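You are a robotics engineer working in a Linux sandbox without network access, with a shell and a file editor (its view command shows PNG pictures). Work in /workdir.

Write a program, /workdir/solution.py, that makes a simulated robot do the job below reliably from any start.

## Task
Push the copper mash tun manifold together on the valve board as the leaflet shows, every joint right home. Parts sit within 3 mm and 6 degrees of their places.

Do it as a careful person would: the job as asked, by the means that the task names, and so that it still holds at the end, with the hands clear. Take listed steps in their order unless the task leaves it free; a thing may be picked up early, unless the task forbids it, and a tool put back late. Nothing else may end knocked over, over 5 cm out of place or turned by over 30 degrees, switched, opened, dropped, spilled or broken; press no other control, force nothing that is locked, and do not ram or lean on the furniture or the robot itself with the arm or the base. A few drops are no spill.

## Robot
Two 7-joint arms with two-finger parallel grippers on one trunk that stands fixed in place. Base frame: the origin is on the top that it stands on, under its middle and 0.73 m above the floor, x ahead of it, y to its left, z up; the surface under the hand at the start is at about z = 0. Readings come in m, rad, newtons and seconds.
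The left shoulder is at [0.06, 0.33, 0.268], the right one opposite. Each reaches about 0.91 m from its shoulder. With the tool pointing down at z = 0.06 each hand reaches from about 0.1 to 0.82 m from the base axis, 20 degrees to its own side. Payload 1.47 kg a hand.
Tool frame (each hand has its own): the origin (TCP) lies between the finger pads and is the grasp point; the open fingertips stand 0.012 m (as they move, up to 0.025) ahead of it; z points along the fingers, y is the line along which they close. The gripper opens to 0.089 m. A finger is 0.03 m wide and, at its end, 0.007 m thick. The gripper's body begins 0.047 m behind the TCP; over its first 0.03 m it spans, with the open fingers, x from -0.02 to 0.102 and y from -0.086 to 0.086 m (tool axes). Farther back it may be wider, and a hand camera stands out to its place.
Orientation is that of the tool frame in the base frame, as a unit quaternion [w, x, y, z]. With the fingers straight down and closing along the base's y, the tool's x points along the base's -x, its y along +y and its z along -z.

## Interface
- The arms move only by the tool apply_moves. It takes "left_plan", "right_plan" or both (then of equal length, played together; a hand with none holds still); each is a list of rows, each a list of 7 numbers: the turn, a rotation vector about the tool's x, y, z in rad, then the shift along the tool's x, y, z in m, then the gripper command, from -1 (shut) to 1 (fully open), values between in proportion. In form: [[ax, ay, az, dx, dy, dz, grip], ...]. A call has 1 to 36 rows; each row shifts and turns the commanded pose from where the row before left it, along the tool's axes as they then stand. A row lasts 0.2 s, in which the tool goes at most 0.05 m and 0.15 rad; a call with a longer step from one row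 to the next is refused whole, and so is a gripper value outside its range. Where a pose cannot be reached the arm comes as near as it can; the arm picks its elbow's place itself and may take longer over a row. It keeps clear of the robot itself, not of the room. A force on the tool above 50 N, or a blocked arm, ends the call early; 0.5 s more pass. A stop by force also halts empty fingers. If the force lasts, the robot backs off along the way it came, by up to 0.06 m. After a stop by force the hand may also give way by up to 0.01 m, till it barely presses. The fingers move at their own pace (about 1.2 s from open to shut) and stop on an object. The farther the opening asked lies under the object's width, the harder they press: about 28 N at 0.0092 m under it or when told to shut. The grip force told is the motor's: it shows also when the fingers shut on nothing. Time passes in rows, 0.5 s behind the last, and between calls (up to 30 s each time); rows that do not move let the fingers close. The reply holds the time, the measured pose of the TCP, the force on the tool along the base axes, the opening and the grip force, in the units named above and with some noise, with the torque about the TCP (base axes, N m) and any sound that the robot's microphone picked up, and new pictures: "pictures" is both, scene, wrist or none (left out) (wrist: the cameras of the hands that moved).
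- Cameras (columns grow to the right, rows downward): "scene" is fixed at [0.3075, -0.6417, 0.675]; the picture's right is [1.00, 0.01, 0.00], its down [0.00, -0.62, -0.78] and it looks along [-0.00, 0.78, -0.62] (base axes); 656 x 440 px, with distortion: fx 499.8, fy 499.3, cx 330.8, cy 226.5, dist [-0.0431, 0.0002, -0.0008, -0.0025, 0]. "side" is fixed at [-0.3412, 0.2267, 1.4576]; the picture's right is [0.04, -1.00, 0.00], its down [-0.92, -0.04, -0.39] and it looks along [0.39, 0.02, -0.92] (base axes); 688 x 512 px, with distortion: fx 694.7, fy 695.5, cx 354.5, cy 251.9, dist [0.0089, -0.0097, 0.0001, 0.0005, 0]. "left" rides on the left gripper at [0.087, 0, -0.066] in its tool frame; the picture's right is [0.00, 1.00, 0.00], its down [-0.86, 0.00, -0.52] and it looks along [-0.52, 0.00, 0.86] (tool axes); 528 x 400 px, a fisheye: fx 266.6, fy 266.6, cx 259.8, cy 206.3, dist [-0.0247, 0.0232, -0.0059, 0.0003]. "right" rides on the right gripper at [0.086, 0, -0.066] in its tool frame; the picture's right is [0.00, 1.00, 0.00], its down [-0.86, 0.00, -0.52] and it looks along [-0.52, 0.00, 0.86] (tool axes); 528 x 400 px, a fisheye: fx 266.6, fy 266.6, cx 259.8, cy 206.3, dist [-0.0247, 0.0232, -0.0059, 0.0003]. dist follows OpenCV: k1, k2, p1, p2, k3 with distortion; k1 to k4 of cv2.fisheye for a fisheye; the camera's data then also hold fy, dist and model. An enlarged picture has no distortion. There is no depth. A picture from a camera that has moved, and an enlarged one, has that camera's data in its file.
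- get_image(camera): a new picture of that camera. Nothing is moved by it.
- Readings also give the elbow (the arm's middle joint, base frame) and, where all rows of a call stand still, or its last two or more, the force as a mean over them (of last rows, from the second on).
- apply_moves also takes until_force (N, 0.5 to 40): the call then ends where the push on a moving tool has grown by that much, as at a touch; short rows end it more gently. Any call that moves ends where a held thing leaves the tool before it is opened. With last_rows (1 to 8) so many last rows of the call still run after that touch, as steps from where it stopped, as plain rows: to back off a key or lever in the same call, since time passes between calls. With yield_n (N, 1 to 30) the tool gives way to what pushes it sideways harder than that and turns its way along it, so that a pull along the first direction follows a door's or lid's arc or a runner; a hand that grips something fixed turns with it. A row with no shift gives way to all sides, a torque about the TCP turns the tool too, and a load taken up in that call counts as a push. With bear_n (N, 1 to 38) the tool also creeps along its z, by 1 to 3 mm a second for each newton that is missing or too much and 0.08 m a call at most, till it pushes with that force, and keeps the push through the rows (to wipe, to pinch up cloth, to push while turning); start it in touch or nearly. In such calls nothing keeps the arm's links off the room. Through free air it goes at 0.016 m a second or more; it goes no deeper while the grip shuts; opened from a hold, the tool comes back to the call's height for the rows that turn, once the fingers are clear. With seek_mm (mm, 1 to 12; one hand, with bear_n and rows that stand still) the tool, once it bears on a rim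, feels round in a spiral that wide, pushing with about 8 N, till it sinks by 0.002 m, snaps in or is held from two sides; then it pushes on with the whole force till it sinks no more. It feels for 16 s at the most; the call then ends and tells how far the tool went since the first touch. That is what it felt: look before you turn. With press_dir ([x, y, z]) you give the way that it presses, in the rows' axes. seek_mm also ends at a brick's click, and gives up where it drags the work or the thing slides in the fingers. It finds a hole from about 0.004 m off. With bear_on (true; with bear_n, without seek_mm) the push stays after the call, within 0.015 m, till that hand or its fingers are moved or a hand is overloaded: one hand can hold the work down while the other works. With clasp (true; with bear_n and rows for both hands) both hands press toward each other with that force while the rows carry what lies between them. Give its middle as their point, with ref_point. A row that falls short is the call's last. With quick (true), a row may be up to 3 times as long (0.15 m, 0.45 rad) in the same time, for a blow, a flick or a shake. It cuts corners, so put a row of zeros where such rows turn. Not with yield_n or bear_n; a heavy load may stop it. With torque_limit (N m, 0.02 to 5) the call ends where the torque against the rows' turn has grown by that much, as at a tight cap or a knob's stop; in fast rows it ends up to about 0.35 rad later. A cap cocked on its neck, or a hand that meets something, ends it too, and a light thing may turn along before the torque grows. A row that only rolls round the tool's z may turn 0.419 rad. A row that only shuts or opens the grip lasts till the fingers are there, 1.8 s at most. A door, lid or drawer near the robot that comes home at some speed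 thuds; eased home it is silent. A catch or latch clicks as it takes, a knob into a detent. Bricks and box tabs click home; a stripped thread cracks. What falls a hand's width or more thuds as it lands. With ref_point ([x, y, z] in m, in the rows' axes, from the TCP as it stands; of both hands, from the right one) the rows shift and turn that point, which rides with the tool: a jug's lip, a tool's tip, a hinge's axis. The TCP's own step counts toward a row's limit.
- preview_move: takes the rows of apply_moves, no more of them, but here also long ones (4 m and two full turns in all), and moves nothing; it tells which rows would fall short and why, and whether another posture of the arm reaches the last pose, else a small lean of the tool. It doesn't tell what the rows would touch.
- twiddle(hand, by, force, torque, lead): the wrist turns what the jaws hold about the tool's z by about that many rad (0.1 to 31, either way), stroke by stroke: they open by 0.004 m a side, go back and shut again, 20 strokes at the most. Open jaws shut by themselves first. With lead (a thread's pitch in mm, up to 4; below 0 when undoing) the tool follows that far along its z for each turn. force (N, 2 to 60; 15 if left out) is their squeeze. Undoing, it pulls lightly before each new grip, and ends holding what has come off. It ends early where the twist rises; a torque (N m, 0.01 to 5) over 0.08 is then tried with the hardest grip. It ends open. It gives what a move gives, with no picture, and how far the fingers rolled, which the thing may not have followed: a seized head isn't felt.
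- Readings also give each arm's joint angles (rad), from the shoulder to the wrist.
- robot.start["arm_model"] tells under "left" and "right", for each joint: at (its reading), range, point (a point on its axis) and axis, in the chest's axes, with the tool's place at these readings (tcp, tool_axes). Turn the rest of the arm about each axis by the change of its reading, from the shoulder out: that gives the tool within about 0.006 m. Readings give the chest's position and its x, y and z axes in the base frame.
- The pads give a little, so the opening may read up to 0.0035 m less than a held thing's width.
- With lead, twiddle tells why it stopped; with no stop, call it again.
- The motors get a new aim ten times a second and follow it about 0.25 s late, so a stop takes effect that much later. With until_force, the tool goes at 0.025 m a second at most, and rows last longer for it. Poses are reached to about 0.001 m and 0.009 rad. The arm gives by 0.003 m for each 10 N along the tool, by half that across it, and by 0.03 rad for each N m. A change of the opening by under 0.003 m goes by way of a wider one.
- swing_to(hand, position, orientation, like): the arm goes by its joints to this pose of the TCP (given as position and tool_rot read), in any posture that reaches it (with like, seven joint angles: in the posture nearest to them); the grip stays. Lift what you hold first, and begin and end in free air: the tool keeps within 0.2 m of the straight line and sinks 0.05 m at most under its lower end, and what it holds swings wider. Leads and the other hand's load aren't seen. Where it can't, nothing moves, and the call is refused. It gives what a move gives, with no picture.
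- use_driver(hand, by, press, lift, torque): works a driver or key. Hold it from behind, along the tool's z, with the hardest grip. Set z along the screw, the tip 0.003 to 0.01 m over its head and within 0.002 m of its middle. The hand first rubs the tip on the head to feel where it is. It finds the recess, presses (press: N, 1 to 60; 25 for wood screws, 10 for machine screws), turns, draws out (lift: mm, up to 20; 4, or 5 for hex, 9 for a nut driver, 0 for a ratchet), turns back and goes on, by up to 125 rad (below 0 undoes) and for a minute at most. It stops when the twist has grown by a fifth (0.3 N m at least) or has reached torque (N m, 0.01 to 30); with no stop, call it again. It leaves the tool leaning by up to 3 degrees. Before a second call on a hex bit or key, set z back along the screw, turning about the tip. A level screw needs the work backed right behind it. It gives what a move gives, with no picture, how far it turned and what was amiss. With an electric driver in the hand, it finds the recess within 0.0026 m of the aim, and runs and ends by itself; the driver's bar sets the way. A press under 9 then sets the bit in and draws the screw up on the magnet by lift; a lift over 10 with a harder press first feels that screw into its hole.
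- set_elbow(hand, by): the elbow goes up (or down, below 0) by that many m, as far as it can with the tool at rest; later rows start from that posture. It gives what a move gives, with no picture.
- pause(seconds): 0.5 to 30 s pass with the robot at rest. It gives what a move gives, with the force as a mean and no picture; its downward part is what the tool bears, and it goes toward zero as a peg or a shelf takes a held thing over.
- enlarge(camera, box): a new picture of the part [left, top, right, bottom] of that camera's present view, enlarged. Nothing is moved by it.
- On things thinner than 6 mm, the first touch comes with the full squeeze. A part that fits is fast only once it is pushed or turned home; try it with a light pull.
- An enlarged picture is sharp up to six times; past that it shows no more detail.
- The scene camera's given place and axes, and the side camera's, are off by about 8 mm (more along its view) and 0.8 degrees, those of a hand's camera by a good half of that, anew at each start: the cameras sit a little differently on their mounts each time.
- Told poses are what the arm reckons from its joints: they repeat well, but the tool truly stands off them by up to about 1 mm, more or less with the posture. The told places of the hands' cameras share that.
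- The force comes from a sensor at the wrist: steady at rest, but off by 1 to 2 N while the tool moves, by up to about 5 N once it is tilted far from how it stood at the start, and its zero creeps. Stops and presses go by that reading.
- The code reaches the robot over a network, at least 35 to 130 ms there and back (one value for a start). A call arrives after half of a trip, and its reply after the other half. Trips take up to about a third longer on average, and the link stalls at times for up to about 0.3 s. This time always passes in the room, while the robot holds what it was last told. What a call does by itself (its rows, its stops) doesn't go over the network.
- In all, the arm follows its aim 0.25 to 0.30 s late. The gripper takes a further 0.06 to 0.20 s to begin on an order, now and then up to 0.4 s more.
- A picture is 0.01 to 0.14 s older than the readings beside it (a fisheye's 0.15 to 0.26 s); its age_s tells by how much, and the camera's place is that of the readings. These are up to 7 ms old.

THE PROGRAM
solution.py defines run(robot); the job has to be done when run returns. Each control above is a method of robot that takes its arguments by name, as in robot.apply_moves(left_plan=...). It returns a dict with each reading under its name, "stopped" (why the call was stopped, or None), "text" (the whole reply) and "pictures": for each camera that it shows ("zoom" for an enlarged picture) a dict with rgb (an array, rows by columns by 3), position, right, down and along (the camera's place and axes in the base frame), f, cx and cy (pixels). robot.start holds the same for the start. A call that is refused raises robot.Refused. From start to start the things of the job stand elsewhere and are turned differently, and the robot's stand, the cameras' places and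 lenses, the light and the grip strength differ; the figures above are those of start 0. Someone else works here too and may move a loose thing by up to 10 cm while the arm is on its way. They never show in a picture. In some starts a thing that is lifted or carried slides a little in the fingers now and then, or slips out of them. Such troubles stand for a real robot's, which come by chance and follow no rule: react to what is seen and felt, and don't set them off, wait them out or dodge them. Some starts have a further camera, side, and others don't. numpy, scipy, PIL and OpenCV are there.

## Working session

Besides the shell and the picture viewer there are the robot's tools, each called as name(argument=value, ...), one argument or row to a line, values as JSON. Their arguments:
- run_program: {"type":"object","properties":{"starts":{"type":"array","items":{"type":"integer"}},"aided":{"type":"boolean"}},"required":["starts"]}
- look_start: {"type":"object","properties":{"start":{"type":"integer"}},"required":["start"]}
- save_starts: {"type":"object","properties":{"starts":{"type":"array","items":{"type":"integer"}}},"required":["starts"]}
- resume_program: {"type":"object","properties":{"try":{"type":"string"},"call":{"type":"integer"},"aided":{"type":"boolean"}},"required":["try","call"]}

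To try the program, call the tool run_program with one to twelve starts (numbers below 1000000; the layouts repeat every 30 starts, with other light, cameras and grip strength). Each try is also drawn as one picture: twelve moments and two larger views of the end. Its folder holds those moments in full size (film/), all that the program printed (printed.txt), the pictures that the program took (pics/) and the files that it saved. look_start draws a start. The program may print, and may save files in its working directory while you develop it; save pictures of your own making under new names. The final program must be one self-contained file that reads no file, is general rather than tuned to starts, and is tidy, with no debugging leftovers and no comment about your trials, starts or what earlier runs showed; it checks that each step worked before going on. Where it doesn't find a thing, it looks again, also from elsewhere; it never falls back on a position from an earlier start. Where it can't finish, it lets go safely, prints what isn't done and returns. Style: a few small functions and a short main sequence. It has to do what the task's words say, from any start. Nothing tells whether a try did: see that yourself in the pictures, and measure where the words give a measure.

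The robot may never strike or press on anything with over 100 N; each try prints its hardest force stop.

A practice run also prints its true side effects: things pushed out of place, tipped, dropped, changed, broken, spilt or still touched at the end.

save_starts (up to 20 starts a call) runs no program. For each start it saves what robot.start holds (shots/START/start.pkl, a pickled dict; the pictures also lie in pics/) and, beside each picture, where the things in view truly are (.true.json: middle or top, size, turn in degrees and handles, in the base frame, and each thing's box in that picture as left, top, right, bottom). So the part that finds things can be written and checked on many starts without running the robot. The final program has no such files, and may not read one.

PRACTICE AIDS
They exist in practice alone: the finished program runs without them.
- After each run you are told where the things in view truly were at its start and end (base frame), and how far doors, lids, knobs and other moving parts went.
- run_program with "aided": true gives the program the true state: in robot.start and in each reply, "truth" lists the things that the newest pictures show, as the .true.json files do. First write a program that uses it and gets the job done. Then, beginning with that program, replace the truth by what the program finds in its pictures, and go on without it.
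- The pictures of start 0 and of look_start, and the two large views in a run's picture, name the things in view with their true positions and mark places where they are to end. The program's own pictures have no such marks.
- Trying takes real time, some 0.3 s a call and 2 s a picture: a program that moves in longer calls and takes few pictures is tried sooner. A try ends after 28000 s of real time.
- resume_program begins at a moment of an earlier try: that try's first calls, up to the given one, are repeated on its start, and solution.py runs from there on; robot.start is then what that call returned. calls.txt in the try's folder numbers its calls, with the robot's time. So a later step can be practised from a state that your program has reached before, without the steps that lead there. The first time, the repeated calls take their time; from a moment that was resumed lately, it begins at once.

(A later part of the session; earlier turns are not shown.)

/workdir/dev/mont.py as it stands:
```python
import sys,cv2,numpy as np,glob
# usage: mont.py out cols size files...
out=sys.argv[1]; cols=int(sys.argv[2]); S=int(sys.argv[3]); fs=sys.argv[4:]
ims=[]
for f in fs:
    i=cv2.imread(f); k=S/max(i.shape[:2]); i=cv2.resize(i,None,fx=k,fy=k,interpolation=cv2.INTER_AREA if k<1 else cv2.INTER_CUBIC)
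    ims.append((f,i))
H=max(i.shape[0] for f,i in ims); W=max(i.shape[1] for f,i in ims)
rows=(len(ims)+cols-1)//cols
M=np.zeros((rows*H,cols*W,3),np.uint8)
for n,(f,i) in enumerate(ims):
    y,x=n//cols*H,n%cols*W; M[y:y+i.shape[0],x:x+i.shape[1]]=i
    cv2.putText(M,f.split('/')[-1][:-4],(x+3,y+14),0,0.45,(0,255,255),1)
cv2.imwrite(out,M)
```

```bash
cd /workdir; for s in 0 16; do echo == $s; cat runs/018_start$s/log.txt | sed 's/  */ /g' | cut -c1-170; done
```

```text
== 0
[3 9s] posture differs right [-0.32 -0.63 0. 2.16 0. 1.61 -0.32] [ 0.01 -0.65 -0.21 2.16 -0.13 1.62 -0.16]
[5 23s] posture differs left [ 0.15 -0.73 0. 2.31 0.27 1.52 -1.42] [ 0.47 -0.75 -0.2 2.32 0.12 1.48 -1.26]
[9 32s] posture differs right [ 0.15 -0.73 0. 2.3 0.27 1.53 -1.43] [ 0.58 -0.77 -0.26 2.31 0.07 1.48 -1.2 ]
[12 35s] posture differs left [-0.74 -0.37 0. 1.97 -0. 1.54 -0.74] [-0.17 -0.41 -0.44 1.96 -0.16 1.56 -0.57]
[13 41s] posture differs right [ 0.9 -0.16 0. 1.91 -0.21 1.57 2.26] [-0.02 -0.25 0.81 1.91 -0.05 1.55 2.1 ]
[16 45s] posture differs right [ 0.99 -0.13 0. 2.4 -0.35 0.88 1.71] [ 0.14 -0.2 0.83 2.41 -0.17 0.84 1.57]
[19 48s] posture differs right [ 0.98 -0.29 0. 2.31 -0.17 0.89 0.62] [ 0.41 -0.34 0.52 2.31 0.06 0.89 0.45]
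[28 58s] posture differs right [ 0.92 0.6 0. 0.96 0.24 1.71 -2.05] [ 0.73 0.61 0.33 0.97 0.06 1.69 -1.97]
[30 59s] calibrated right [ 1. -1.1 4.6 -4.5 -6. -3.6] board [0.4243 0.2999 0.0175] 90.32 err [-1.3 0.3 0. ] leaflet [0.5469 0.2938 0. ]
[31 65s] posture differs right [-0.32 -0.63 0. 2.16 0. 1.61 -0.32] [-0.01 -0.66 -0.2 2.17 -0.12 1.62 -0.17]
[32 71s] posture differs left [ 0.04 -0.44 0. 2.15 -0.19 1.62 2.35] [-0.44 -0.49 0.37 2.16 -0.06 1.59 2.19]
[35 74s] posture differs left [ 0.36 -0.55 0. 2.75 -0.32 1. 1.89] [-0.08 -0.6 0.43 2.76 -0.04 0.96 1.66]
[41 82s] posture differs left [ 0.06 -0.86 0. 3.01 0.23 0.78 -0.79] [ 0.44 -0.92 -0.47 3. -0.3 0.79 -0.42]
[44 86s] posture differs left [ 0.16 -0.52 0. 2.68 0.32 1.01 -1.76] [ 0.97 -0.71 -0.76 2.67 -0.24 1. -1.29]
[47 89s] posture differs left [ 0.41 -0.28 0. 2.08 0.22 1.5 -2.22] [ 1.44 -0.47 -0.83 2.09 -0.09 1.47 -1.91]
[49 90s] calibrated left [ 0.4 -2.1 7.7 5.2 0.1 0.2] board [0.4256 0.3 0.0175] 90.14 err [-0. 0.4 0. ] leaflet [0.5469 0.2938 0. ]
[53 98s] recognise1 0.4s drilled pipe [0.172 0.5497 0.0094] yaw 79 tilt 2.9 q 0.91 | drilled pipe err [-1. -0.3 -1.6] dyaw -178.3 ttilt 94
[53 98s] recognise1 2.0s stop end [0.133 0.5022 0.0122] yaw 57 tilt 1.3 q 0.71 | stop end err [-0. 0.2 -1.8] dyaw -0.6 ttilt 0
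[54 98s] recognise1 0.3s short pipe [0.1248 0.1751 0.01 ] yaw 153 tilt 2.3 q 0.91 | short pipe err [ 0.8 -0.9 -1. ] dyaw 1.8 ttilt 0
[55 98s] recognise1 0.2s stop end [0.5195 0.5536 0.0059] yaw 28 tilt 1.2 q 0.87 | stop end err [ 4.5 5.6 -8.1] dyaw -0.3 ttilt 0
[56 103s] posture differs left [-0.32 -0.68 0. 2.43 -0.26 1.32 1.31] [ 0.12 -0.72 -0.31 2.41 -0.48 1.41 1.52]
[59 104s] recognise1 0.4s drilled pipe [0.3898 0.5532 0.0198] yaw 0 tilt 2.5 q 0.96 | drilled pipe err [ 1.8 0.2 -0.2] dyaw 0.3 ttilt 4
[59 104s] recognise1 0.4s drilled pipe [0.3906 0.6061 0.0154] yaw 0 tilt 0.3 q 0.91 | drilled pipe err [ 2.6 1.1 -4.6] dyaw 0.3 ttilt 4
[60 104s] recognise1 0.3s drilled pipe [0.4041 0.7492 0.0081] yaw 167 tilt 1.0 q 0.89 | drilled pipe err [ 2.1 1.2 -2.9] dyaw 1.1 ttilt 0
[63 104s] recognise1 0.2s stop end [0.2023 0.6621 0.0093] yaw 124 tilt 1.7 q 0.84 | stop end err [-1.7 1.1 -4.7] dyaw 1.0 ttilt 0
[63 104s] recognise1 1.5s stop end [0.2034 0.6613 0.0133] yaw -58 tilt 2.5 q 0.71 | stop end err [-0.6 0.3 -0.7] dyaw 179.5 ttilt 0
[63 104s] recognise1 1.4s [0.204 0.661 0.017]
[64 104s] recognise1 0.3s stop end [0.2494 0.7343 0.0109] yaw 140 tilt 1.5 q 0.85 | stop end err [-0.6 1.3 -3.1] dyaw 0.2 ttilt 0
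[66 112s] posture differs left [-0.83 -0.29 0. 2.16 -0.21 1.08 0.82] [ 0.07 -0.41 -0.76 2.13 -0.53 1.19 1.08]
[70 122s] posture differs left [ 0.21 -0.71 0. 2.44 0.27 1.36 -1.41] [ 1.16 -0.96 -0.62 2.44 -0.3 1.37 -0.82]
[73 123s] recognise1 0.4s tee [0.1528 0.0333 0.0144] yaw 104 tilt 0.7 q 0.88 | copper tee err [1.3 1.2 0.3] dyaw -0.0 ttilt 0
[74 123s] recognise1 0.3s tee [0.3487 0.004 0.0225] yaw 7 tilt 1.2 q 0.82 | copper tee err [ 0.6 0.7 -0.4] dyaw 0.2 ttilt 0
[75 123s] recognise1 0.3s short pipe [ 0.5111 -0.0846 0.0096] yaw 172 tilt 3.6 q 0.90 | short pipe err [ 1.1 1.4 -1.4] dyaw 178.6 ttilt 0
[76 128s] posture differs left [-0.74 -0.37 0. 1.97 -0. 1.54 -0.74] [ 0.54 -0.7 -0.83 1.94 -0.5 1.7 -0.23]
[80 133s] recognise1 0.3s tee [ 0.1414 -0.1761 0.0122] yaw -161 tilt 1.5 q 0.87 | copper tee err [ 0.2 -1.4 -1.9] dyaw 0.8 ttilt 0
[81 133s] recognise1 1.5s elbow [ 0.3372 -0.2126 -0.0001] yaw -50 tilt 34.9 q 0.82 | copper elbow err [ 1.4 -4.6 -10. ] dyaw -104.9 ttilt 132
[82 133s] recognise1 0.3s short pipe [ 0.3755 -0.1291 0.0164] yaw 81 tilt 4.8 q 0.90 | short pipe err [ 1.5 -1.1 -3.6] dyaw 1.2 ttilt 11
[83 137s] posture differs right [-0.2 -0.7 0. 2.41 0.27 1.49 -1.8 ] [ 0.44 -0.81 -0.44 2.43 -0.04 1.44 -1.44]
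[85 138s] found 16
[91 145s] recognise2 2.8s elbow [ 0.3365 -0.2072 0.0081] yaw -56 tilt 48.2 q 0.87 | copper elbow err [-1.1 -0.1 0.1] dyaw -111.1 ttilt 132
[92 151s] posture differs right [ 1.08 -1.19 0. 3.05 0. 1.28 1.08] [ 0.62 -1.29 0.45 3.03 0.44 1.38 0.68]
[97 154s] recognise2 0.6s tee [ 0.1411 -0.1745 0.014 ] yaw -161 tilt 0.9 q 0.86 | copper tee err [-0. 0.2 -0.1] dyaw 0.8 ttilt 0
[103 163s] recognise2 0.5s short pipe [ 0.3748 -0.1285 0.0196] yaw -98 tilt 3.4 q 0.92 | short pipe err [ 0.8 -0.5 -0.4] dyaw -178.4 ttilt 11
[109 168s] recognise2 0.5s short pipe [ 0.5101 -0.0853 0.0119] yaw 173 tilt 1.5 q 0.92 | short pipe err [0.1 0.7 0.9] dyaw 180.0 ttilt 0
[110 174s] posture differs right [-0.32 -0.63 0. 2.16 0. 1.61 -0.32] [ 0.13 -0.68 -0.28 2.16 -0.18 1.63 -0.1 ]
[116 181s] recognise2 0.6s tee [0.3469 0.0031 0.0221] yaw 7 tilt 0.6 q 0.90 | copper tee err [-1.2 -0.2 -0.8] dyaw 0.0 ttilt 0
[122 191s] recognise2 0.6s tee [0.1534 0.0324 0.0137] yaw 104 tilt 0.4 q 0.92 | copper tee err [ 1.9 0.3 -0.4] dyaw -0.0 ttilt 0
[128 196s] recognise2 0.5s short pipe [0.1256 0.1764 0.0115] yaw 152 tilt 1.9 q 0.90 | short pipe err [1.6 0.4 0.5] dyaw 0.8 ttilt 0
[130 207s] posture differs left [-1.17 -1.1 0. 3.03 -0. 1.22 -1.17] [-0.65 -1.22 -0.52 3. -0.49 1.34 -0.72]
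[135 210s] recognise2 0.5s stop end [0.133 0.5023 0.0141] yaw 59 tilt 2.6 q 0.86 | stop end err [-0. 0.3 0.1] dyaw 1.0 ttilt 0
[136 212s] posture differs left [-1.1 -0.75 0. 2.88 -0. 1.01 -1.1 ] [-0.5 -0.88 -0.59 2.86 -0.5 1.12 -0.68]
[141 215s] recognise2 3.1s drilled pipe [0.1719 0.5499 0.0111] yaw 77 tilt 0.1 q 0.74 | drilled pipe err [-1.1 -0.1 0.1] dyaw -179.6 ttilt 94
[142 222s] posture differs left [-0.59 -0.14 0. 2.42 -0. 0.86 -0.59] [-0.13 -0.15 -0.47 2.41 -0.09 0.87 -0.52]
[147 225s] recognise2 2.7s drilled pipe [0.3864 0.5529 0.0204] yaw 0 tilt 1.2 q 0.80 | drilled pipe err [-1.6 -0.1 0.4] dyaw 0.0 ttilt 4
[148 230s] posture differs left [-0.45 0.21 0. 1.99 0. 0.93 -0.45] [-0.11 0.23 -0.37 1.99 0.1 0.94 -0.53]
[153 233s] recognise2 0.5s stop end [0.5142 0.5483 0.0134] yaw 29 tilt 2.0 q 0.93 | stop end err [-0.8 0.3 -0.6] dyaw 0.6 ttilt 0
[154 236s] posture differs left [-0.7 -0.04 0. 2.3 0. 0.87 -0.7 ] [-0.21 -0.04 -0.48 2.31 -0.02 0.87 -0.68]
[159 240s] recognise2 3.1s drilled pipe [0.3861 0.6052 0.0193] yaw -180 tilt 0.8 q 0.79 | drilled pipe err [-1.9 0.2 -0.7] dyaw -179.9 ttilt 4
[160 245s] posture differs left [-1.16 -0.27 0. 2.54 -0. 0.87 -0.11] [-0.53 -0.33 -0.63 2.54 -0.24 0.89 0.08]
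[165 248s] recognise2 0.4s stop end [0.203 0.6597 0.0128] yaw 125 tilt 1.3 q 0.84 | stop end err [-1. -1.3 -1.2] dyaw 1.6 ttilt 0
[166 251s] posture differs left [-1.17 -0.26 0. 2.54 -0. 0.87 -0.12] [-0.53 -0.32 -0.62 2.53 -0.24 0.89 0.08]
[171 254s] recognise2 0.4s stop end [0.2028 0.6597 0.0127] yaw 124 tilt 0.8 q 0.91 | stop end err [-1.2 -1.3 -1.3] dyaw 0.8 ttilt 0
[172 257s] posture differs left [-1.13 0.01 0. 2.25 0. 0.88 -1.13] [-0.39 0.02 -0.75 2.24 0.02 0.88 -1.15]
[177 260s] recognise2 0.4s stop end [0.2481 0.7334 0.013 ] yaw 140 tilt 3.1 q 0.91 | stop end err [-1.9 0.4 -1. ] dyaw 0.2 ttilt 0
[178 263s] posture differs left [-0.88 0.31 0. 1.86 0. 0.97 -0.88] [-0.39 0.36 -0.56 1.85 0.22 0.99 -1.03]
[183 266s] recognise2 0.6s drilled pipe [0.4019 0.7472 0.0115] yaw 166 tilt 0.5 q 0.87 | drilled pipe err [-0.1 -0.8 0.5] dyaw 0.4 ttilt 0
[183 266s] END real 257 cpu 32
== 16
[13 39s] posture differs right [ 0.9 -0.16 0. 1.91 -0.21 1.57 2.26] [-0.28 -0.34 1. 1.91 0.05 1.55 2.01]
[16 42s] posture differs right [ 0.99 -0.13 0. 2.4 -0.35 0.88 1.71] [-0.07 -0.27 1.03 2.42 -0.05 0.83 1.48]
[19 46s] posture differs right [ 0.98 -0.29 0. 2.31 -0.17 0.89 0.62] [ 0.29 -0.37 0.63 2.32 0.13 0.88 0.39]
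[22 49s] posture differs right [ 0.8 -0.18 0. 2.55 0.27 0.56 -0.76] [ 0.48 -0.19 0.32 2.54 0.37 0.58 -0.84]
[25 53s] posture differs right [ 0.83 0.14 0. 2.03 0.33 0.95 -1.6 ] [ 0.53 0.16 0.32 2.02 0.26 0.94 -1.55]
[28 56s] posture differs right [ 0.92 0.6 0. 0.96 0.24 1.71 -2.05] [ 0.68 0.63 0.43 0.96 0.01 1.69 -1.95]
[30 57s] calibrated right [ 0. 3.1 -1.7 -1.1 3.8 2.5] board [0.4289 0.2064 0.0175] 86.51 err [-0.3 1.4 0. ] leaflet [0.5151 0.2097 0. ]
[32 68s] posture differs left [ 0.37 -0.45 0. 2.16 -0.19 1.62 2.36] [-0.8 -0.76 0.8 2.15 0.25 1.65 1.82]
[35 72s] posture differs left [ 0.61 -0.49 0. 2.71 -0.33 0.96 1.84] [-0.3 -0.78 0.91 2.71 0.38 0.98 1.26]
[38 76s] posture differs left [ 0.67 -0.78 0. 2.66 -0.18 1.05 0.67] [ 0.13 -0.87 0.44 2.66 0.27 1.06 0.29]
[44 82s] posture differs left [ 0.43 -0.35 0. 2.55 0.33 0.95 -1.72] [ 0.68 -0.37 -0.24 2.56 0.23 0.93 -1.63]
[49 86s] calibrated left [ 2. -0.6 0.7 -0.5 -4.8 2.5] board [0.4294 0.2059 0.0175] 86.48 err [0.2 0.9 0. ] leaflet [0.5151 0.2097 0. ]
[50 89s] posture differs left [-0.2 -0.71 0. 2.42 0.27 1.49 -1.8 ] [ 0.3 -0.77 -0.34 2.43 0.03 1.44 -1.53]
[53 90s] recognise1 0.4s drilled pipe [0.3877 0.4545 0.0193] yaw 180 tilt 0.5 q 0.87 | drilled pipe err [-0.3 1.5 -0.7] dyaw 179.8 ttilt 4
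[53 90s] recognise1 0.5s drilled pipe [0.3875 0.5074 0.0181] yaw -1 tilt 1.8 q 0.89 | drilled pipe err [-0.5 2.4 -1.9] dyaw -1.1 ttilt 4
[53 90s] recognise1 0.4s drilled pipe [0.3877 0.4039 0.0158] yaw 178 tilt 3.9 q 0.84 | drilled pipe err [-0.3 2.9 -4.2] dyaw 178.3 ttilt 4
[54 90s] recognise1 2.0s [0.39 0.402 0.017]
[55 90s] recognise1 0.3s short pipe [0.1579 0.1414 0.0108] yaw 76 tilt 3.3 q 0.96 | short pipe err [-0.1 0.4 -0.2] dyaw -0.8 ttilt 0
[56 90s] recognise1 0.2s stop end [0.1929 0.4334 0.0127] yaw -144 tilt 1.2 q 0.84 | stop end err [-1.1 1.4 -1.3] dyaw -0.6 ttilt 0
[57 100s] posture differs left [ 0.01 -0.73 0. 2.44 -0.27 1.44 1.62] [-0.67 -0.84 0.46 2.45 0.08 1.4 1.23]
[60 101s] recognise1 1.7s drilled pipe [0.4207 0.6599 0.0098] yaw 5 tilt 2.3 q 0.66 | drilled pipe err [23.7 0.9 -1.2] dyaw 0.9 ttilt 0
[61 101s] recognise1 1.6s stop end [0.1103 0.5312 0.0089] yaw -167 tilt 62.4 q 0.80 | stop end err [-1.7 -0.8 -5.1] dyaw 16.7 ttilt 0
[62 101s] recognise1 0.3s stop end [0.5224 0.5876 0.0078] yaw -14 tilt 0.6 q 0.84 | stop end err [ 4.4 1.6 -6.2] dyaw 0.3 ttilt 0
[63 101s] recognise1 1.6s stop end [0.2223 0.6204 0.0077] yaw -111 tilt 89.0 q 0.69 | stop end err [-0.7 0.4 -3.3] dyaw -33.5 ttilt 90
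[67 110s] recognise1 0.2s short pipe [0.3461 0.6545 0.0132] yaw -176 tilt 2.2 q 0.95 | drilled pipe err [-50.9 -4.5 2.2] dyaw 179.6 ttilt 0
[71 119s] recognise1 0.3s tee [ 0.512 -0.0848 0.0131] yaw -161 tilt 0.3 q 0.86 | copper tee err [ 0.9 1. -0.9] dyaw 0.4 ttilt 0
[71 119s] recognise1 1.6s [ 0.512 -0.092 0.017]
[72 119s] recognise1 2.0s tee [ 0.1296 -0.1107 0.0137] yaw -33 tilt 0.6 q 0.78 | copper tee err [ 1.4 0.6 -0.2] dyaw 0.2 ttilt 0
[77 132s] recognise1 0.3s tee [ 0.1049 -0.2291 0.0129] yaw -50 tilt 0.2 q 0.85 | copper tee err [ 1.6 -1.5 -1. ] dyaw -0.4 ttilt 0
[78 132s] recognise1 1.6s stop end [ 0.4865 -0.2574 0.0108] yaw 62 tilt 62.2 q 0.71 | copper elbow err [-5.5 -3.4 -7.2] dyaw 68.1 ttilt 90
[78 132s] recognise1 1.6s stop end [ 0.5106 -0.2577 0.0126] yaw -6 tilt 32.8 q 0.85 | copper elbow err [18.6 -3.7 -5.4] dyaw 0.1 ttilt 90
[78 132s] recognise1 1.4s [ 0.495 -0.256 0.017]
[79 132s] recognise1 0.3s short pipe [ 0.5239 -0.3094 0.0138] yaw -126 tilt 3.0 q 0.93 | short pipe err [0.9 0.6 2.8] dyaw -1.6 ttilt 0
[80 132s] recognise1 0.3s short pipe [ 0.344 -0.2169 0.0178] yaw -158 tilt 1.1 q 0.81 | short pipe err [ 2. -0.9 -2.2] dyaw 179.6 ttilt 11
[82 144s] posture differs right [ 0.41 -0.63 0. 2.36 -0.25 1.53 2. ] [-0.47 -0.82 0.6 2.36 0.16 1.5 1.53]
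[84 146s] found 17
[85 149s] posture differs right [0.04 0.07 0. 2.18 0. 0.89 0.04] [-0.32 0.08 0.38 2.18 -0.04 0.89 0.07]
[90 152s] recognise2 0.5s short pipe [ 0.5234 -0.3102 0.0123] yaw 56 tilt 1.3 q 0.91 | short pipe err [ 0.4 -0.2 1.3] dyaw 179.7 ttilt 0
[91 155s] posture differs right [0.16 0.04 0. 2.21 0. 0.89 0.16] [-0.25 0.05 0.41 2.21 -0.03 0.88 0.18]
[96 158s] recognise2 1.4s tee [ 0.4903 -0.2548 0.006 ] yaw -6 tilt 89.9 q 0.81 | copper elbow err [-6.8 -0.3 -4.9] dyaw -0.1 ttilt 90
[99 164s] TROUBLE the stop end is no longer where it was
[100 168s] posture differs right [ 0.17 -0.03 0. 2.3 0. 0.87 0.17] [-0.33 -0.03 0.5 2.29 0.02 0.88 0.15]
[105 171s] recognise2 2.6s [ 0.486 -0.257 0.014]
[108 178s] TROUBLE the stop end is no longer where it was
[109 181s] posture differs right [-0.32 -0.63 0. 2.16 0. 1.61 -0.32] [-0.65 -0.65 0.2 2.16 0.12 1.62 -0.48]
[110 188s] posture differs left [ 1.58 -0.12 0. 2.67 0.65 -0.01 -0.65] [ 0.87 -0.14 0.75 2.61 1.05 0.07 -0.97]
[115 191s] recognise2 0.6s tee [ 0.1044 -0.2272 0.0146] yaw -50 tilt 1.7 q 0.88 | copper tee err [1.1 0.4 0.9] dyaw -0.1 ttilt 0
[117 200s] posture differs right [ 0.38 -0.48 0. 2.71 0. 0.91 0.38] [-0.39 -0.64 0.76 2.69 0.5 1.01 -0.03]
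[122 203s] recognise2 0.5s short pipe [ 0.342 -0.2174 0.0192] yaw -159 tilt 2.0 q 0.92 | short pipe err [ 0. -1.4 -0.8] dyaw 179.2 ttilt 11
[123 207s] posture differs right [ 1.26 -0.84 0. 2.92 0. 1.05 1.26] [ 0.29 -1.27 0.88 2.85 0.83 1.46 0.52]
[128 210s] recognise2 0.6s tee [ 0.1293 -0.1121 0.0131] yaw -33 tilt 0.4 q 0.93 | copper tee err [ 1.1 -0.7 -0.8] dyaw 0.1 ttilt 0
[129 214s] posture differs right [0.5 0.22 0. 1.98 0. 0.94 0.5 ] [-0.44 0.41 1.03 1.96 -0.42 1.01 0.79]
[134 217s] recognise2 0.6s tee [ 0.5107 -0.0862 0.0136] yaw -160 tilt 0.4 q 0.94 | copper tee err [-0.4 -0.4 -0.3] dyaw 0.6 ttilt 0
[135 221s] posture differs right [-0.32 -0.63 0. 2.16 0. 1.61 -0.32] [-0.79 -0.68 0.3 2.16 0.18 1.63 -0.55]
[141 232s] recognise2 0.5s short pipe [0.1594 0.1405 0.0113] yaw 78 tilt 2.8 q 0.95 | short pipe err [ 1.4 -0.5 0.3] dyaw 1.4 ttilt 0
[148 245s] recognise2 0.6s drilled pipe [0.3866 0.4012 0.0194] yaw 0 tilt 0.5 q 0.81 | drilled pipe err [-1.4 0.2 -0.6] dyaw 0.1 ttilt 4
[154 250s] recognise2 0.4s stop end [0.1922 0.4311 0.0131] yaw -142 tilt 3.5 q 0.89 | stop end err [-1.8 -0.9 -0.9] dyaw 0.8 ttilt 0
[160 256s] recognise2 2.9s drilled pipe [0.3866 0.4534 0.0193] yaw 0 tilt 0.5 q 0.79 | drilled pipe err [-1.4 0.4 -0.7] dyaw 0.1 ttilt 4
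[166 265s] recognise2 3.0s drilled pipe [0.3864 0.5052 0.0195] yaw 0 tilt 0.8 q 0.77 | drilled pipe err [-1.6 0.2 -0.5] dyaw 0.1 ttilt 4
[173 281s] recognise2 0.4s stop end [0.1137 0.5327 0.0124] yaw 176 tilt 3.1 q 0.91 | stop end err [ 1.7 0.7 -1.6] dyaw -0.1 ttilt 0
[175 291s] posture differs left [-0.51 0.27 0. 1.92 0. 0.95 -0.51] [-0.79 0.29 0.32 1.91 -0.11 0.96 -0.44]
[180 294s] recognise2 0.5s stop end [0.5175 0.5859 0.0137] yaw -13 tilt 3.7 q 0.90 | stop end err [-0.5 -0.1 -0.3] dyaw 0.9 ttilt 0
[186 301s] recognise2 2.7s stop end [0.2219 0.6182 0.0113] yaw -138 tilt 82.7 q 0.77 | stop end err [-1.1 -1.8 0.3] dyaw -60.9 ttilt 90
[192 309s] recognise2 0.4s short pipe [0.3456 0.6546 0.0123] yaw -176 tilt 2.2 q 0.94 | drilled pipe err [-51.4 -4.4 1.3] dyaw -179.8 ttilt 0
[198 314s] recognise2 0.6s drilled pipe [0.397 0.6581 0.012 ] yaw 4 tilt 0.9 q 0.92 | drilled pipe err [-0. -0.9 1. ] dyaw -0.0 ttilt 0
[198 314s] END real 311 cpu 41
```

```bash
cd /workdir && for s in 8 9; do echo == $s; grep -v 'posture\|recognise1.*q 0.[89]' runs/018_start$s/log.txt | sed 's/  */ /g' | cut -c1-170; done; ls runs/018_start16/dbg | tr '\n' ' '; python3 dev/mont.py /tmp/m.png 4 440 runs/018_start16/pics/0{59,60,67,78}_*png runs/018_start16/dbg/0{096,105,186,166}_rec.jpg
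```

```text
== 8
[8 17s] swing left [0.33 0.42 0.38]
[9 18s] swing left [0.332 0.416 0.379]
[31 52s] calibrated left [-3.9 -3.3 6.3 -0.1 -3.1 -2.1] board [ 0.2746 -0.323 0.0175] -90.91 err [ 0.2 0.2 -0. ] leaflet [ 0.527 -0.2692 0. ]
[33 59s] swing left [0.33 0.42 0.38]
[51 85s] calibrated right [-3. -0.4 -4.1 -1.7 4.6 -6.4] board [ 0.2737 -0.3236 0.0175] -90.9 err [-0.8 -0.4 -0. ] leaflet [ 0.527 -0.2692 0. ]
[55 89s] recognise1 2.1s [ 0.141 -0.016 0.017]
[56 89s] recognise1 2.3s drilled pipe [ 0.3674 -0.0643 0.0173] yaw 1 tilt 5.9 q 0.77 | drilled pipe err [-0.6 -2.3 6.3] dyaw 2.1 ttilt 163
[56 89s] recognise1 2.0s [ 0.367 -0.063 0.017]
[61 104s] stop: swing_to stopped (left hand): the arm was blocked (forearm on something outside); the commanded pos
[61 104s] swing left [0.33 0.095 0.312]
[64 105s] recognise1 2.0s [0.408 0.226 0.017]
[70 111s] stop: apply_moves stopped in row 2 (left hand): the arm was blocked (forearm on something outside); the comm
[71 113s] stop: apply_moves stopped in row 3 (left hand): the arm was blocked (forearm on something outside); the comm
[76 121s] swing left [0.33 0.42 0.38]
[80 126s] recognise1 2.0s tee [ 0.0608 -0.4273 0.0165] yaw -161 tilt 0.5 q 0.70 | copper tee err [0.7 0.4 2.4] dyaw -1.7 ttilt 0
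[81 126s] recognise1 1.8s elbow [ 0.1158 -0.5882 0.0144] yaw -130 tilt 1.0 q 0.77 | copper elbow err [-0.1 0.5 0.5] dyaw 0.3 ttilt 0
[87 134s] recognise1 1.6s [ 0.515 -0.673 0.017]
[91 140s] found 15
[97 146s] recognise2 0.7s tee [ 0.5049 -0.6743 0.0139] yaw -88 tilt 0.9 q 0.93 | copper tee err [-1.3 0. -0. ] dyaw 0.3 ttilt 0
[103 152s] recognise2 0.5s short pipe [ 0.348 -0.6433 0.0205] yaw -105 tilt 2.4 q 0.91 | short pipe err [-1. -0.3 0.5] dyaw -178.4 ttilt 0
[109 158s] recognise2 0.6s elbow [ 0.1148 -0.5892 0.0135] yaw -130 tilt 1.9 q 0.91 | copper elbow err [-1.1 -0.5 -0.3] dyaw 0.1 ttilt 0
[115 166s] recognise2 0.5s short pipe [ 0.3893 -0.5552 0.0192] yaw -19 tilt 1.7 q 0.93 | short pipe err [-1.7 -0.2 -0.8] dyaw -179.9 ttilt 0
[121 171s] recognise2 0.5s short pipe [ 0.5164 -0.5494 0.0106] yaw 17 tilt 2.0 q 0.92 | short pipe err [-1.6 -0.4 -0.4] dyaw 179.7 ttilt 0
[127 181s] recognise2 0.6s tee [ 0.0597 -0.4266 0.0142] yaw -160 tilt 1.4 q 0.88 | copper tee err [-0.3 1.2 -0. ] dyaw -0.6 ttilt 0
[133 188s] recognise2 0.6s tee [ 0.1425 -0.2423 0.0139] yaw 52 tilt 0.4 q 0.90 | copper tee err [-1.4 0.2 -0. ] dyaw -0.2 ttilt 0
[139 198s] recognise2 0.6s drilled pipe [ 0.3679 -0.0623 0.0111] yaw -1 tilt 0.0 q 0.92 | drilled pipe err [-0.1 -0.3 0.1] dyaw 0.3 ttilt 163
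[145 208s] recognise2 2.9s drilled pipe [ 0.1393 -0.0138 0.0108] yaw 49 tilt 0.8 q 0.71 | drilled pipe err [-0.7 0.2 -0.2] dyaw -179.8 ttilt 0
[151 217s] recognise2 0.4s stop end [ 0.5197 -0.0083 0.013 ] yaw 4 tilt 3.2 q 0.88 | stop end err [-1.3 -0.3 -1. ] dyaw 1.4 ttilt 0
[154 229s] swing left [0.304 0.067 0.155]
[159 232s] recognise2 0.5s stop end [0.3035 0.0646 0.0223] yaw -23 tilt 3.2 q 0.89 | stop end err [-0.5 -0.4 -0.7] dyaw 0.0 ttilt 0
[165 237s] recognise2 2.9s drilled pipe [0.3862 0.1048 0.0199] yaw 0 tilt 1.1 q 0.78 | drilled pipe err [-1.8 -0.2 -0.1] dyaw 0.1 ttilt 4
[171 245s] recognise2 0.4s stop end [0.4979 0.1412 0.0139] yaw 123 tilt 3.1 q 0.89 | stop end err [-1.1 -0.8 -0.1] dyaw -0.5 ttilt 0
[177 250s] recognise2 0.5s drilled pipe [0.4069 0.2182 0.0168] yaw 91 tilt 5.4 q 0.87 | drilled pipe err [-1.1 -0.8 -0.2] dyaw 0.9 ttilt 12
[178 253s] stop: apply_moves stopped in row 9 (left hand): the arm was blocked; the commanded pose is now the measured 
[178 253s] TROUBLE a move was cut short
[178 253s] END real 259 cpu 33
== 9
[28 50s] calibrated right [ 4.4 -1.7 1. -0.3 -6.5 -1.9] board [0.4168 0.1079 0.0175] 90.11 err [ 0.2 -0.7 -0. ] leaflet [0.5274 0.0269 0. ]
[47 79s] calibrated left [ 3.3 -1.4 -6.1 8.4 -1.6 -6.3] board [0.4166 0.109 0.0175] 90.32 err [ 0. 0.4 -0. ] leaflet [0.5274 0.0269 0. ]
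[53 84s] recognise1 1.6s stop end [0.0616 0.0847 0.0073] yaw 46 tilt 2.1 q 0.73 | stop end err [-5.4 -1.3 -6.7] dyaw 2.1 ttilt 0
[54 84s] recognise1 1.6s stop end [0.0575 0.2525 0.0142] yaw -104 tilt 0.9 q 0.76 | stop end err [-1.5 -1.5 0.2] dyaw -0.3 ttilt 0
[59 96s] recognise1 2.3s drilled pipe [0.1129 0.5123 0.0112] yaw 116 tilt 1.0 q 0.66 | drilled pipe err [-1.1 -1.7 0.2] dyaw 0.4 ttilt 0
[60 96s] recognise1 1.8s [0.44 0.539 0.017]
[70 112s] recognise1 1.7s short pipe [ 0.0785 -0.1239 0.0089] yaw -152 tilt 1.2 q 0.75 | short pipe err [-0.5 -2.9 -2.1] dyaw -179.3 ttilt 0
[77 118s] recognise1 1.6s [ 0.24 -0.4 0.017]
[80 128s] found 15
[86 133s] recognise2 0.7s tee [ 0.2409 -0.3874 0.0133] yaw -179 tilt 1.2 q 0.92 | copper tee err [-0. 0.9 -0.5] dyaw 0.6 ttilt 0
[92 138s] recognise2 0.6s tee [ 0.3562 -0.3734 0.0226] yaw 38 tilt 0.6 q 0.90 | copper tee err [-0.2 0.5 -0.5] dyaw 0.1 ttilt 0
[98 148s] recognise2 0.6s tee [ 0.505 -0.2755 0.014 ] yaw -104 tilt 2.8 q 0.93 | copper tee err [-0.5 -0.6 0.5] dyaw 0.2 ttilt 0
[104 154s] recognise2 0.6s elbow [ 0.3277 -0.1927 0.0223] yaw 139 tilt 0.9 q 0.95 | copper elbow err [-0.6 -0.6 -0.5] dyaw 0.3 ttilt 0
[110 160s] recognise2 0.5s short pipe [ 0.4527 -0.1821 0.02 ] yaw -90 tilt 1.1 q 0.88 | short pipe err [-0.3 -0.1 -0. ] dyaw -180.0 ttilt 11
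[116 167s] recognise2 0.5s short pipe [ 0.0782 -0.1223 0.0107] yaw -153 tilt 1.4 q 0.92 | short pipe err [-0.8 -1.3 -0.3] dyaw -179.7 ttilt 0
[123 182s] recognise2 0.5s short pipe [0.1309 0.0174 0.0126] yaw 64 tilt 0.2 q 0.92 | short pipe err [1.9 0.4 1.6] dyaw 0.2 ttilt 0
[130 198s] recognise2 0.5s stop end [0.0675 0.0859 0.013 ] yaw 44 tilt 1.1 q 0.87 | stop end err [ 0.5 -0.1 -1. ] dyaw 0.1 ttilt 0
[132 200s] REFUSED swing_to it found no way there; nothing moved
[133 201s] swing right [0.11 0.145 0.154]
[133 201s] TROUBLE the right hand cannot get there
[140 212s] recognise2 0.4s stop end [0.3066 0.3359 0.0224] yaw -3 tilt 3.3 q 0.91 | stop end err [-1.4 -1.1 -0.6] dyaw 0.7 ttilt 0
[146 219s] recognise2 2.7s drilled pipe [0.4552 0.3553 0.0194] yaw 7 tilt 0.3 q 0.77 | drilled pipe err [-1.8 0.3 -0.6] dyaw 180.0 ttilt 3
[152 226s] recognise2 3.0s drilled pipe [0.3864 0.4048 0.0202] yaw 0 tilt 0.4 q 0.76 | drilled pipe err [-1.6 -0.2 0.2] dyaw 0.2 ttilt 4
[158 234s] recognise2 0.5s stop end [0.3552 0.4607 0.0223] yaw 161 tilt 2.8 q 0.83 | stop end err [-1.8 -0.3 -0.7] dyaw 0.8 ttilt 0
[164 240s] recognise2 0.6s drilled pipe [0.1129 0.5115 0.0112] yaw 116 tilt 0.2 q 0.89 | drilled pipe err [-1.1 -2.5 0.2] dyaw -0.1 ttilt 0
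[170 247s] recognise2 0.6s drilled pipe [0.4234 0.5516 0.0115] yaw 154 tilt 0.5 q 0.85 | drilled pipe err [-1.6 -0.4 0.5] dyaw 0.7 ttilt 0
[170 247s] END real 246 cpu 30
0054_rec.jpg 0071_rec.jpg 0078_rec.jpg 0090_rec.jpg 0096_rec.jpg 0105_rec.jpg 0105_rec.pkl 0115_rec.jpg 0122_rec.jpg 0128_rec.jpg 0134_rec.jpg 0141_rec.jpg 0148_rec.jpg 0154_rec.jpg 0160_rec.jpg 0166_rec.jpg 0173_rec.jpg 0180_rec.jpg 0186_rec.jpg 0192_rec.jpg 0198_rec.jpg [ WARN:0@0.008] global loadsave.cpp:275 findDecoder imread_('runs/018_start16/pics/059_*png'): can't open/read file: check file path/integrity
Traceback (most recent call last):
  File "/workdir/dev/mont.py", line 6, in <module>
    i=cv2.imread(f); k=S/max(i.shape[:2]); i=cv2.resize(i,None,fx=k,fy=k,interpolation=cv2.INTER_AREA if k<1 else cv2.INTER_CUBIC)
                             ^^^^^^^
AttributeError: 'NoneType' object has no attribute 'shape'
```

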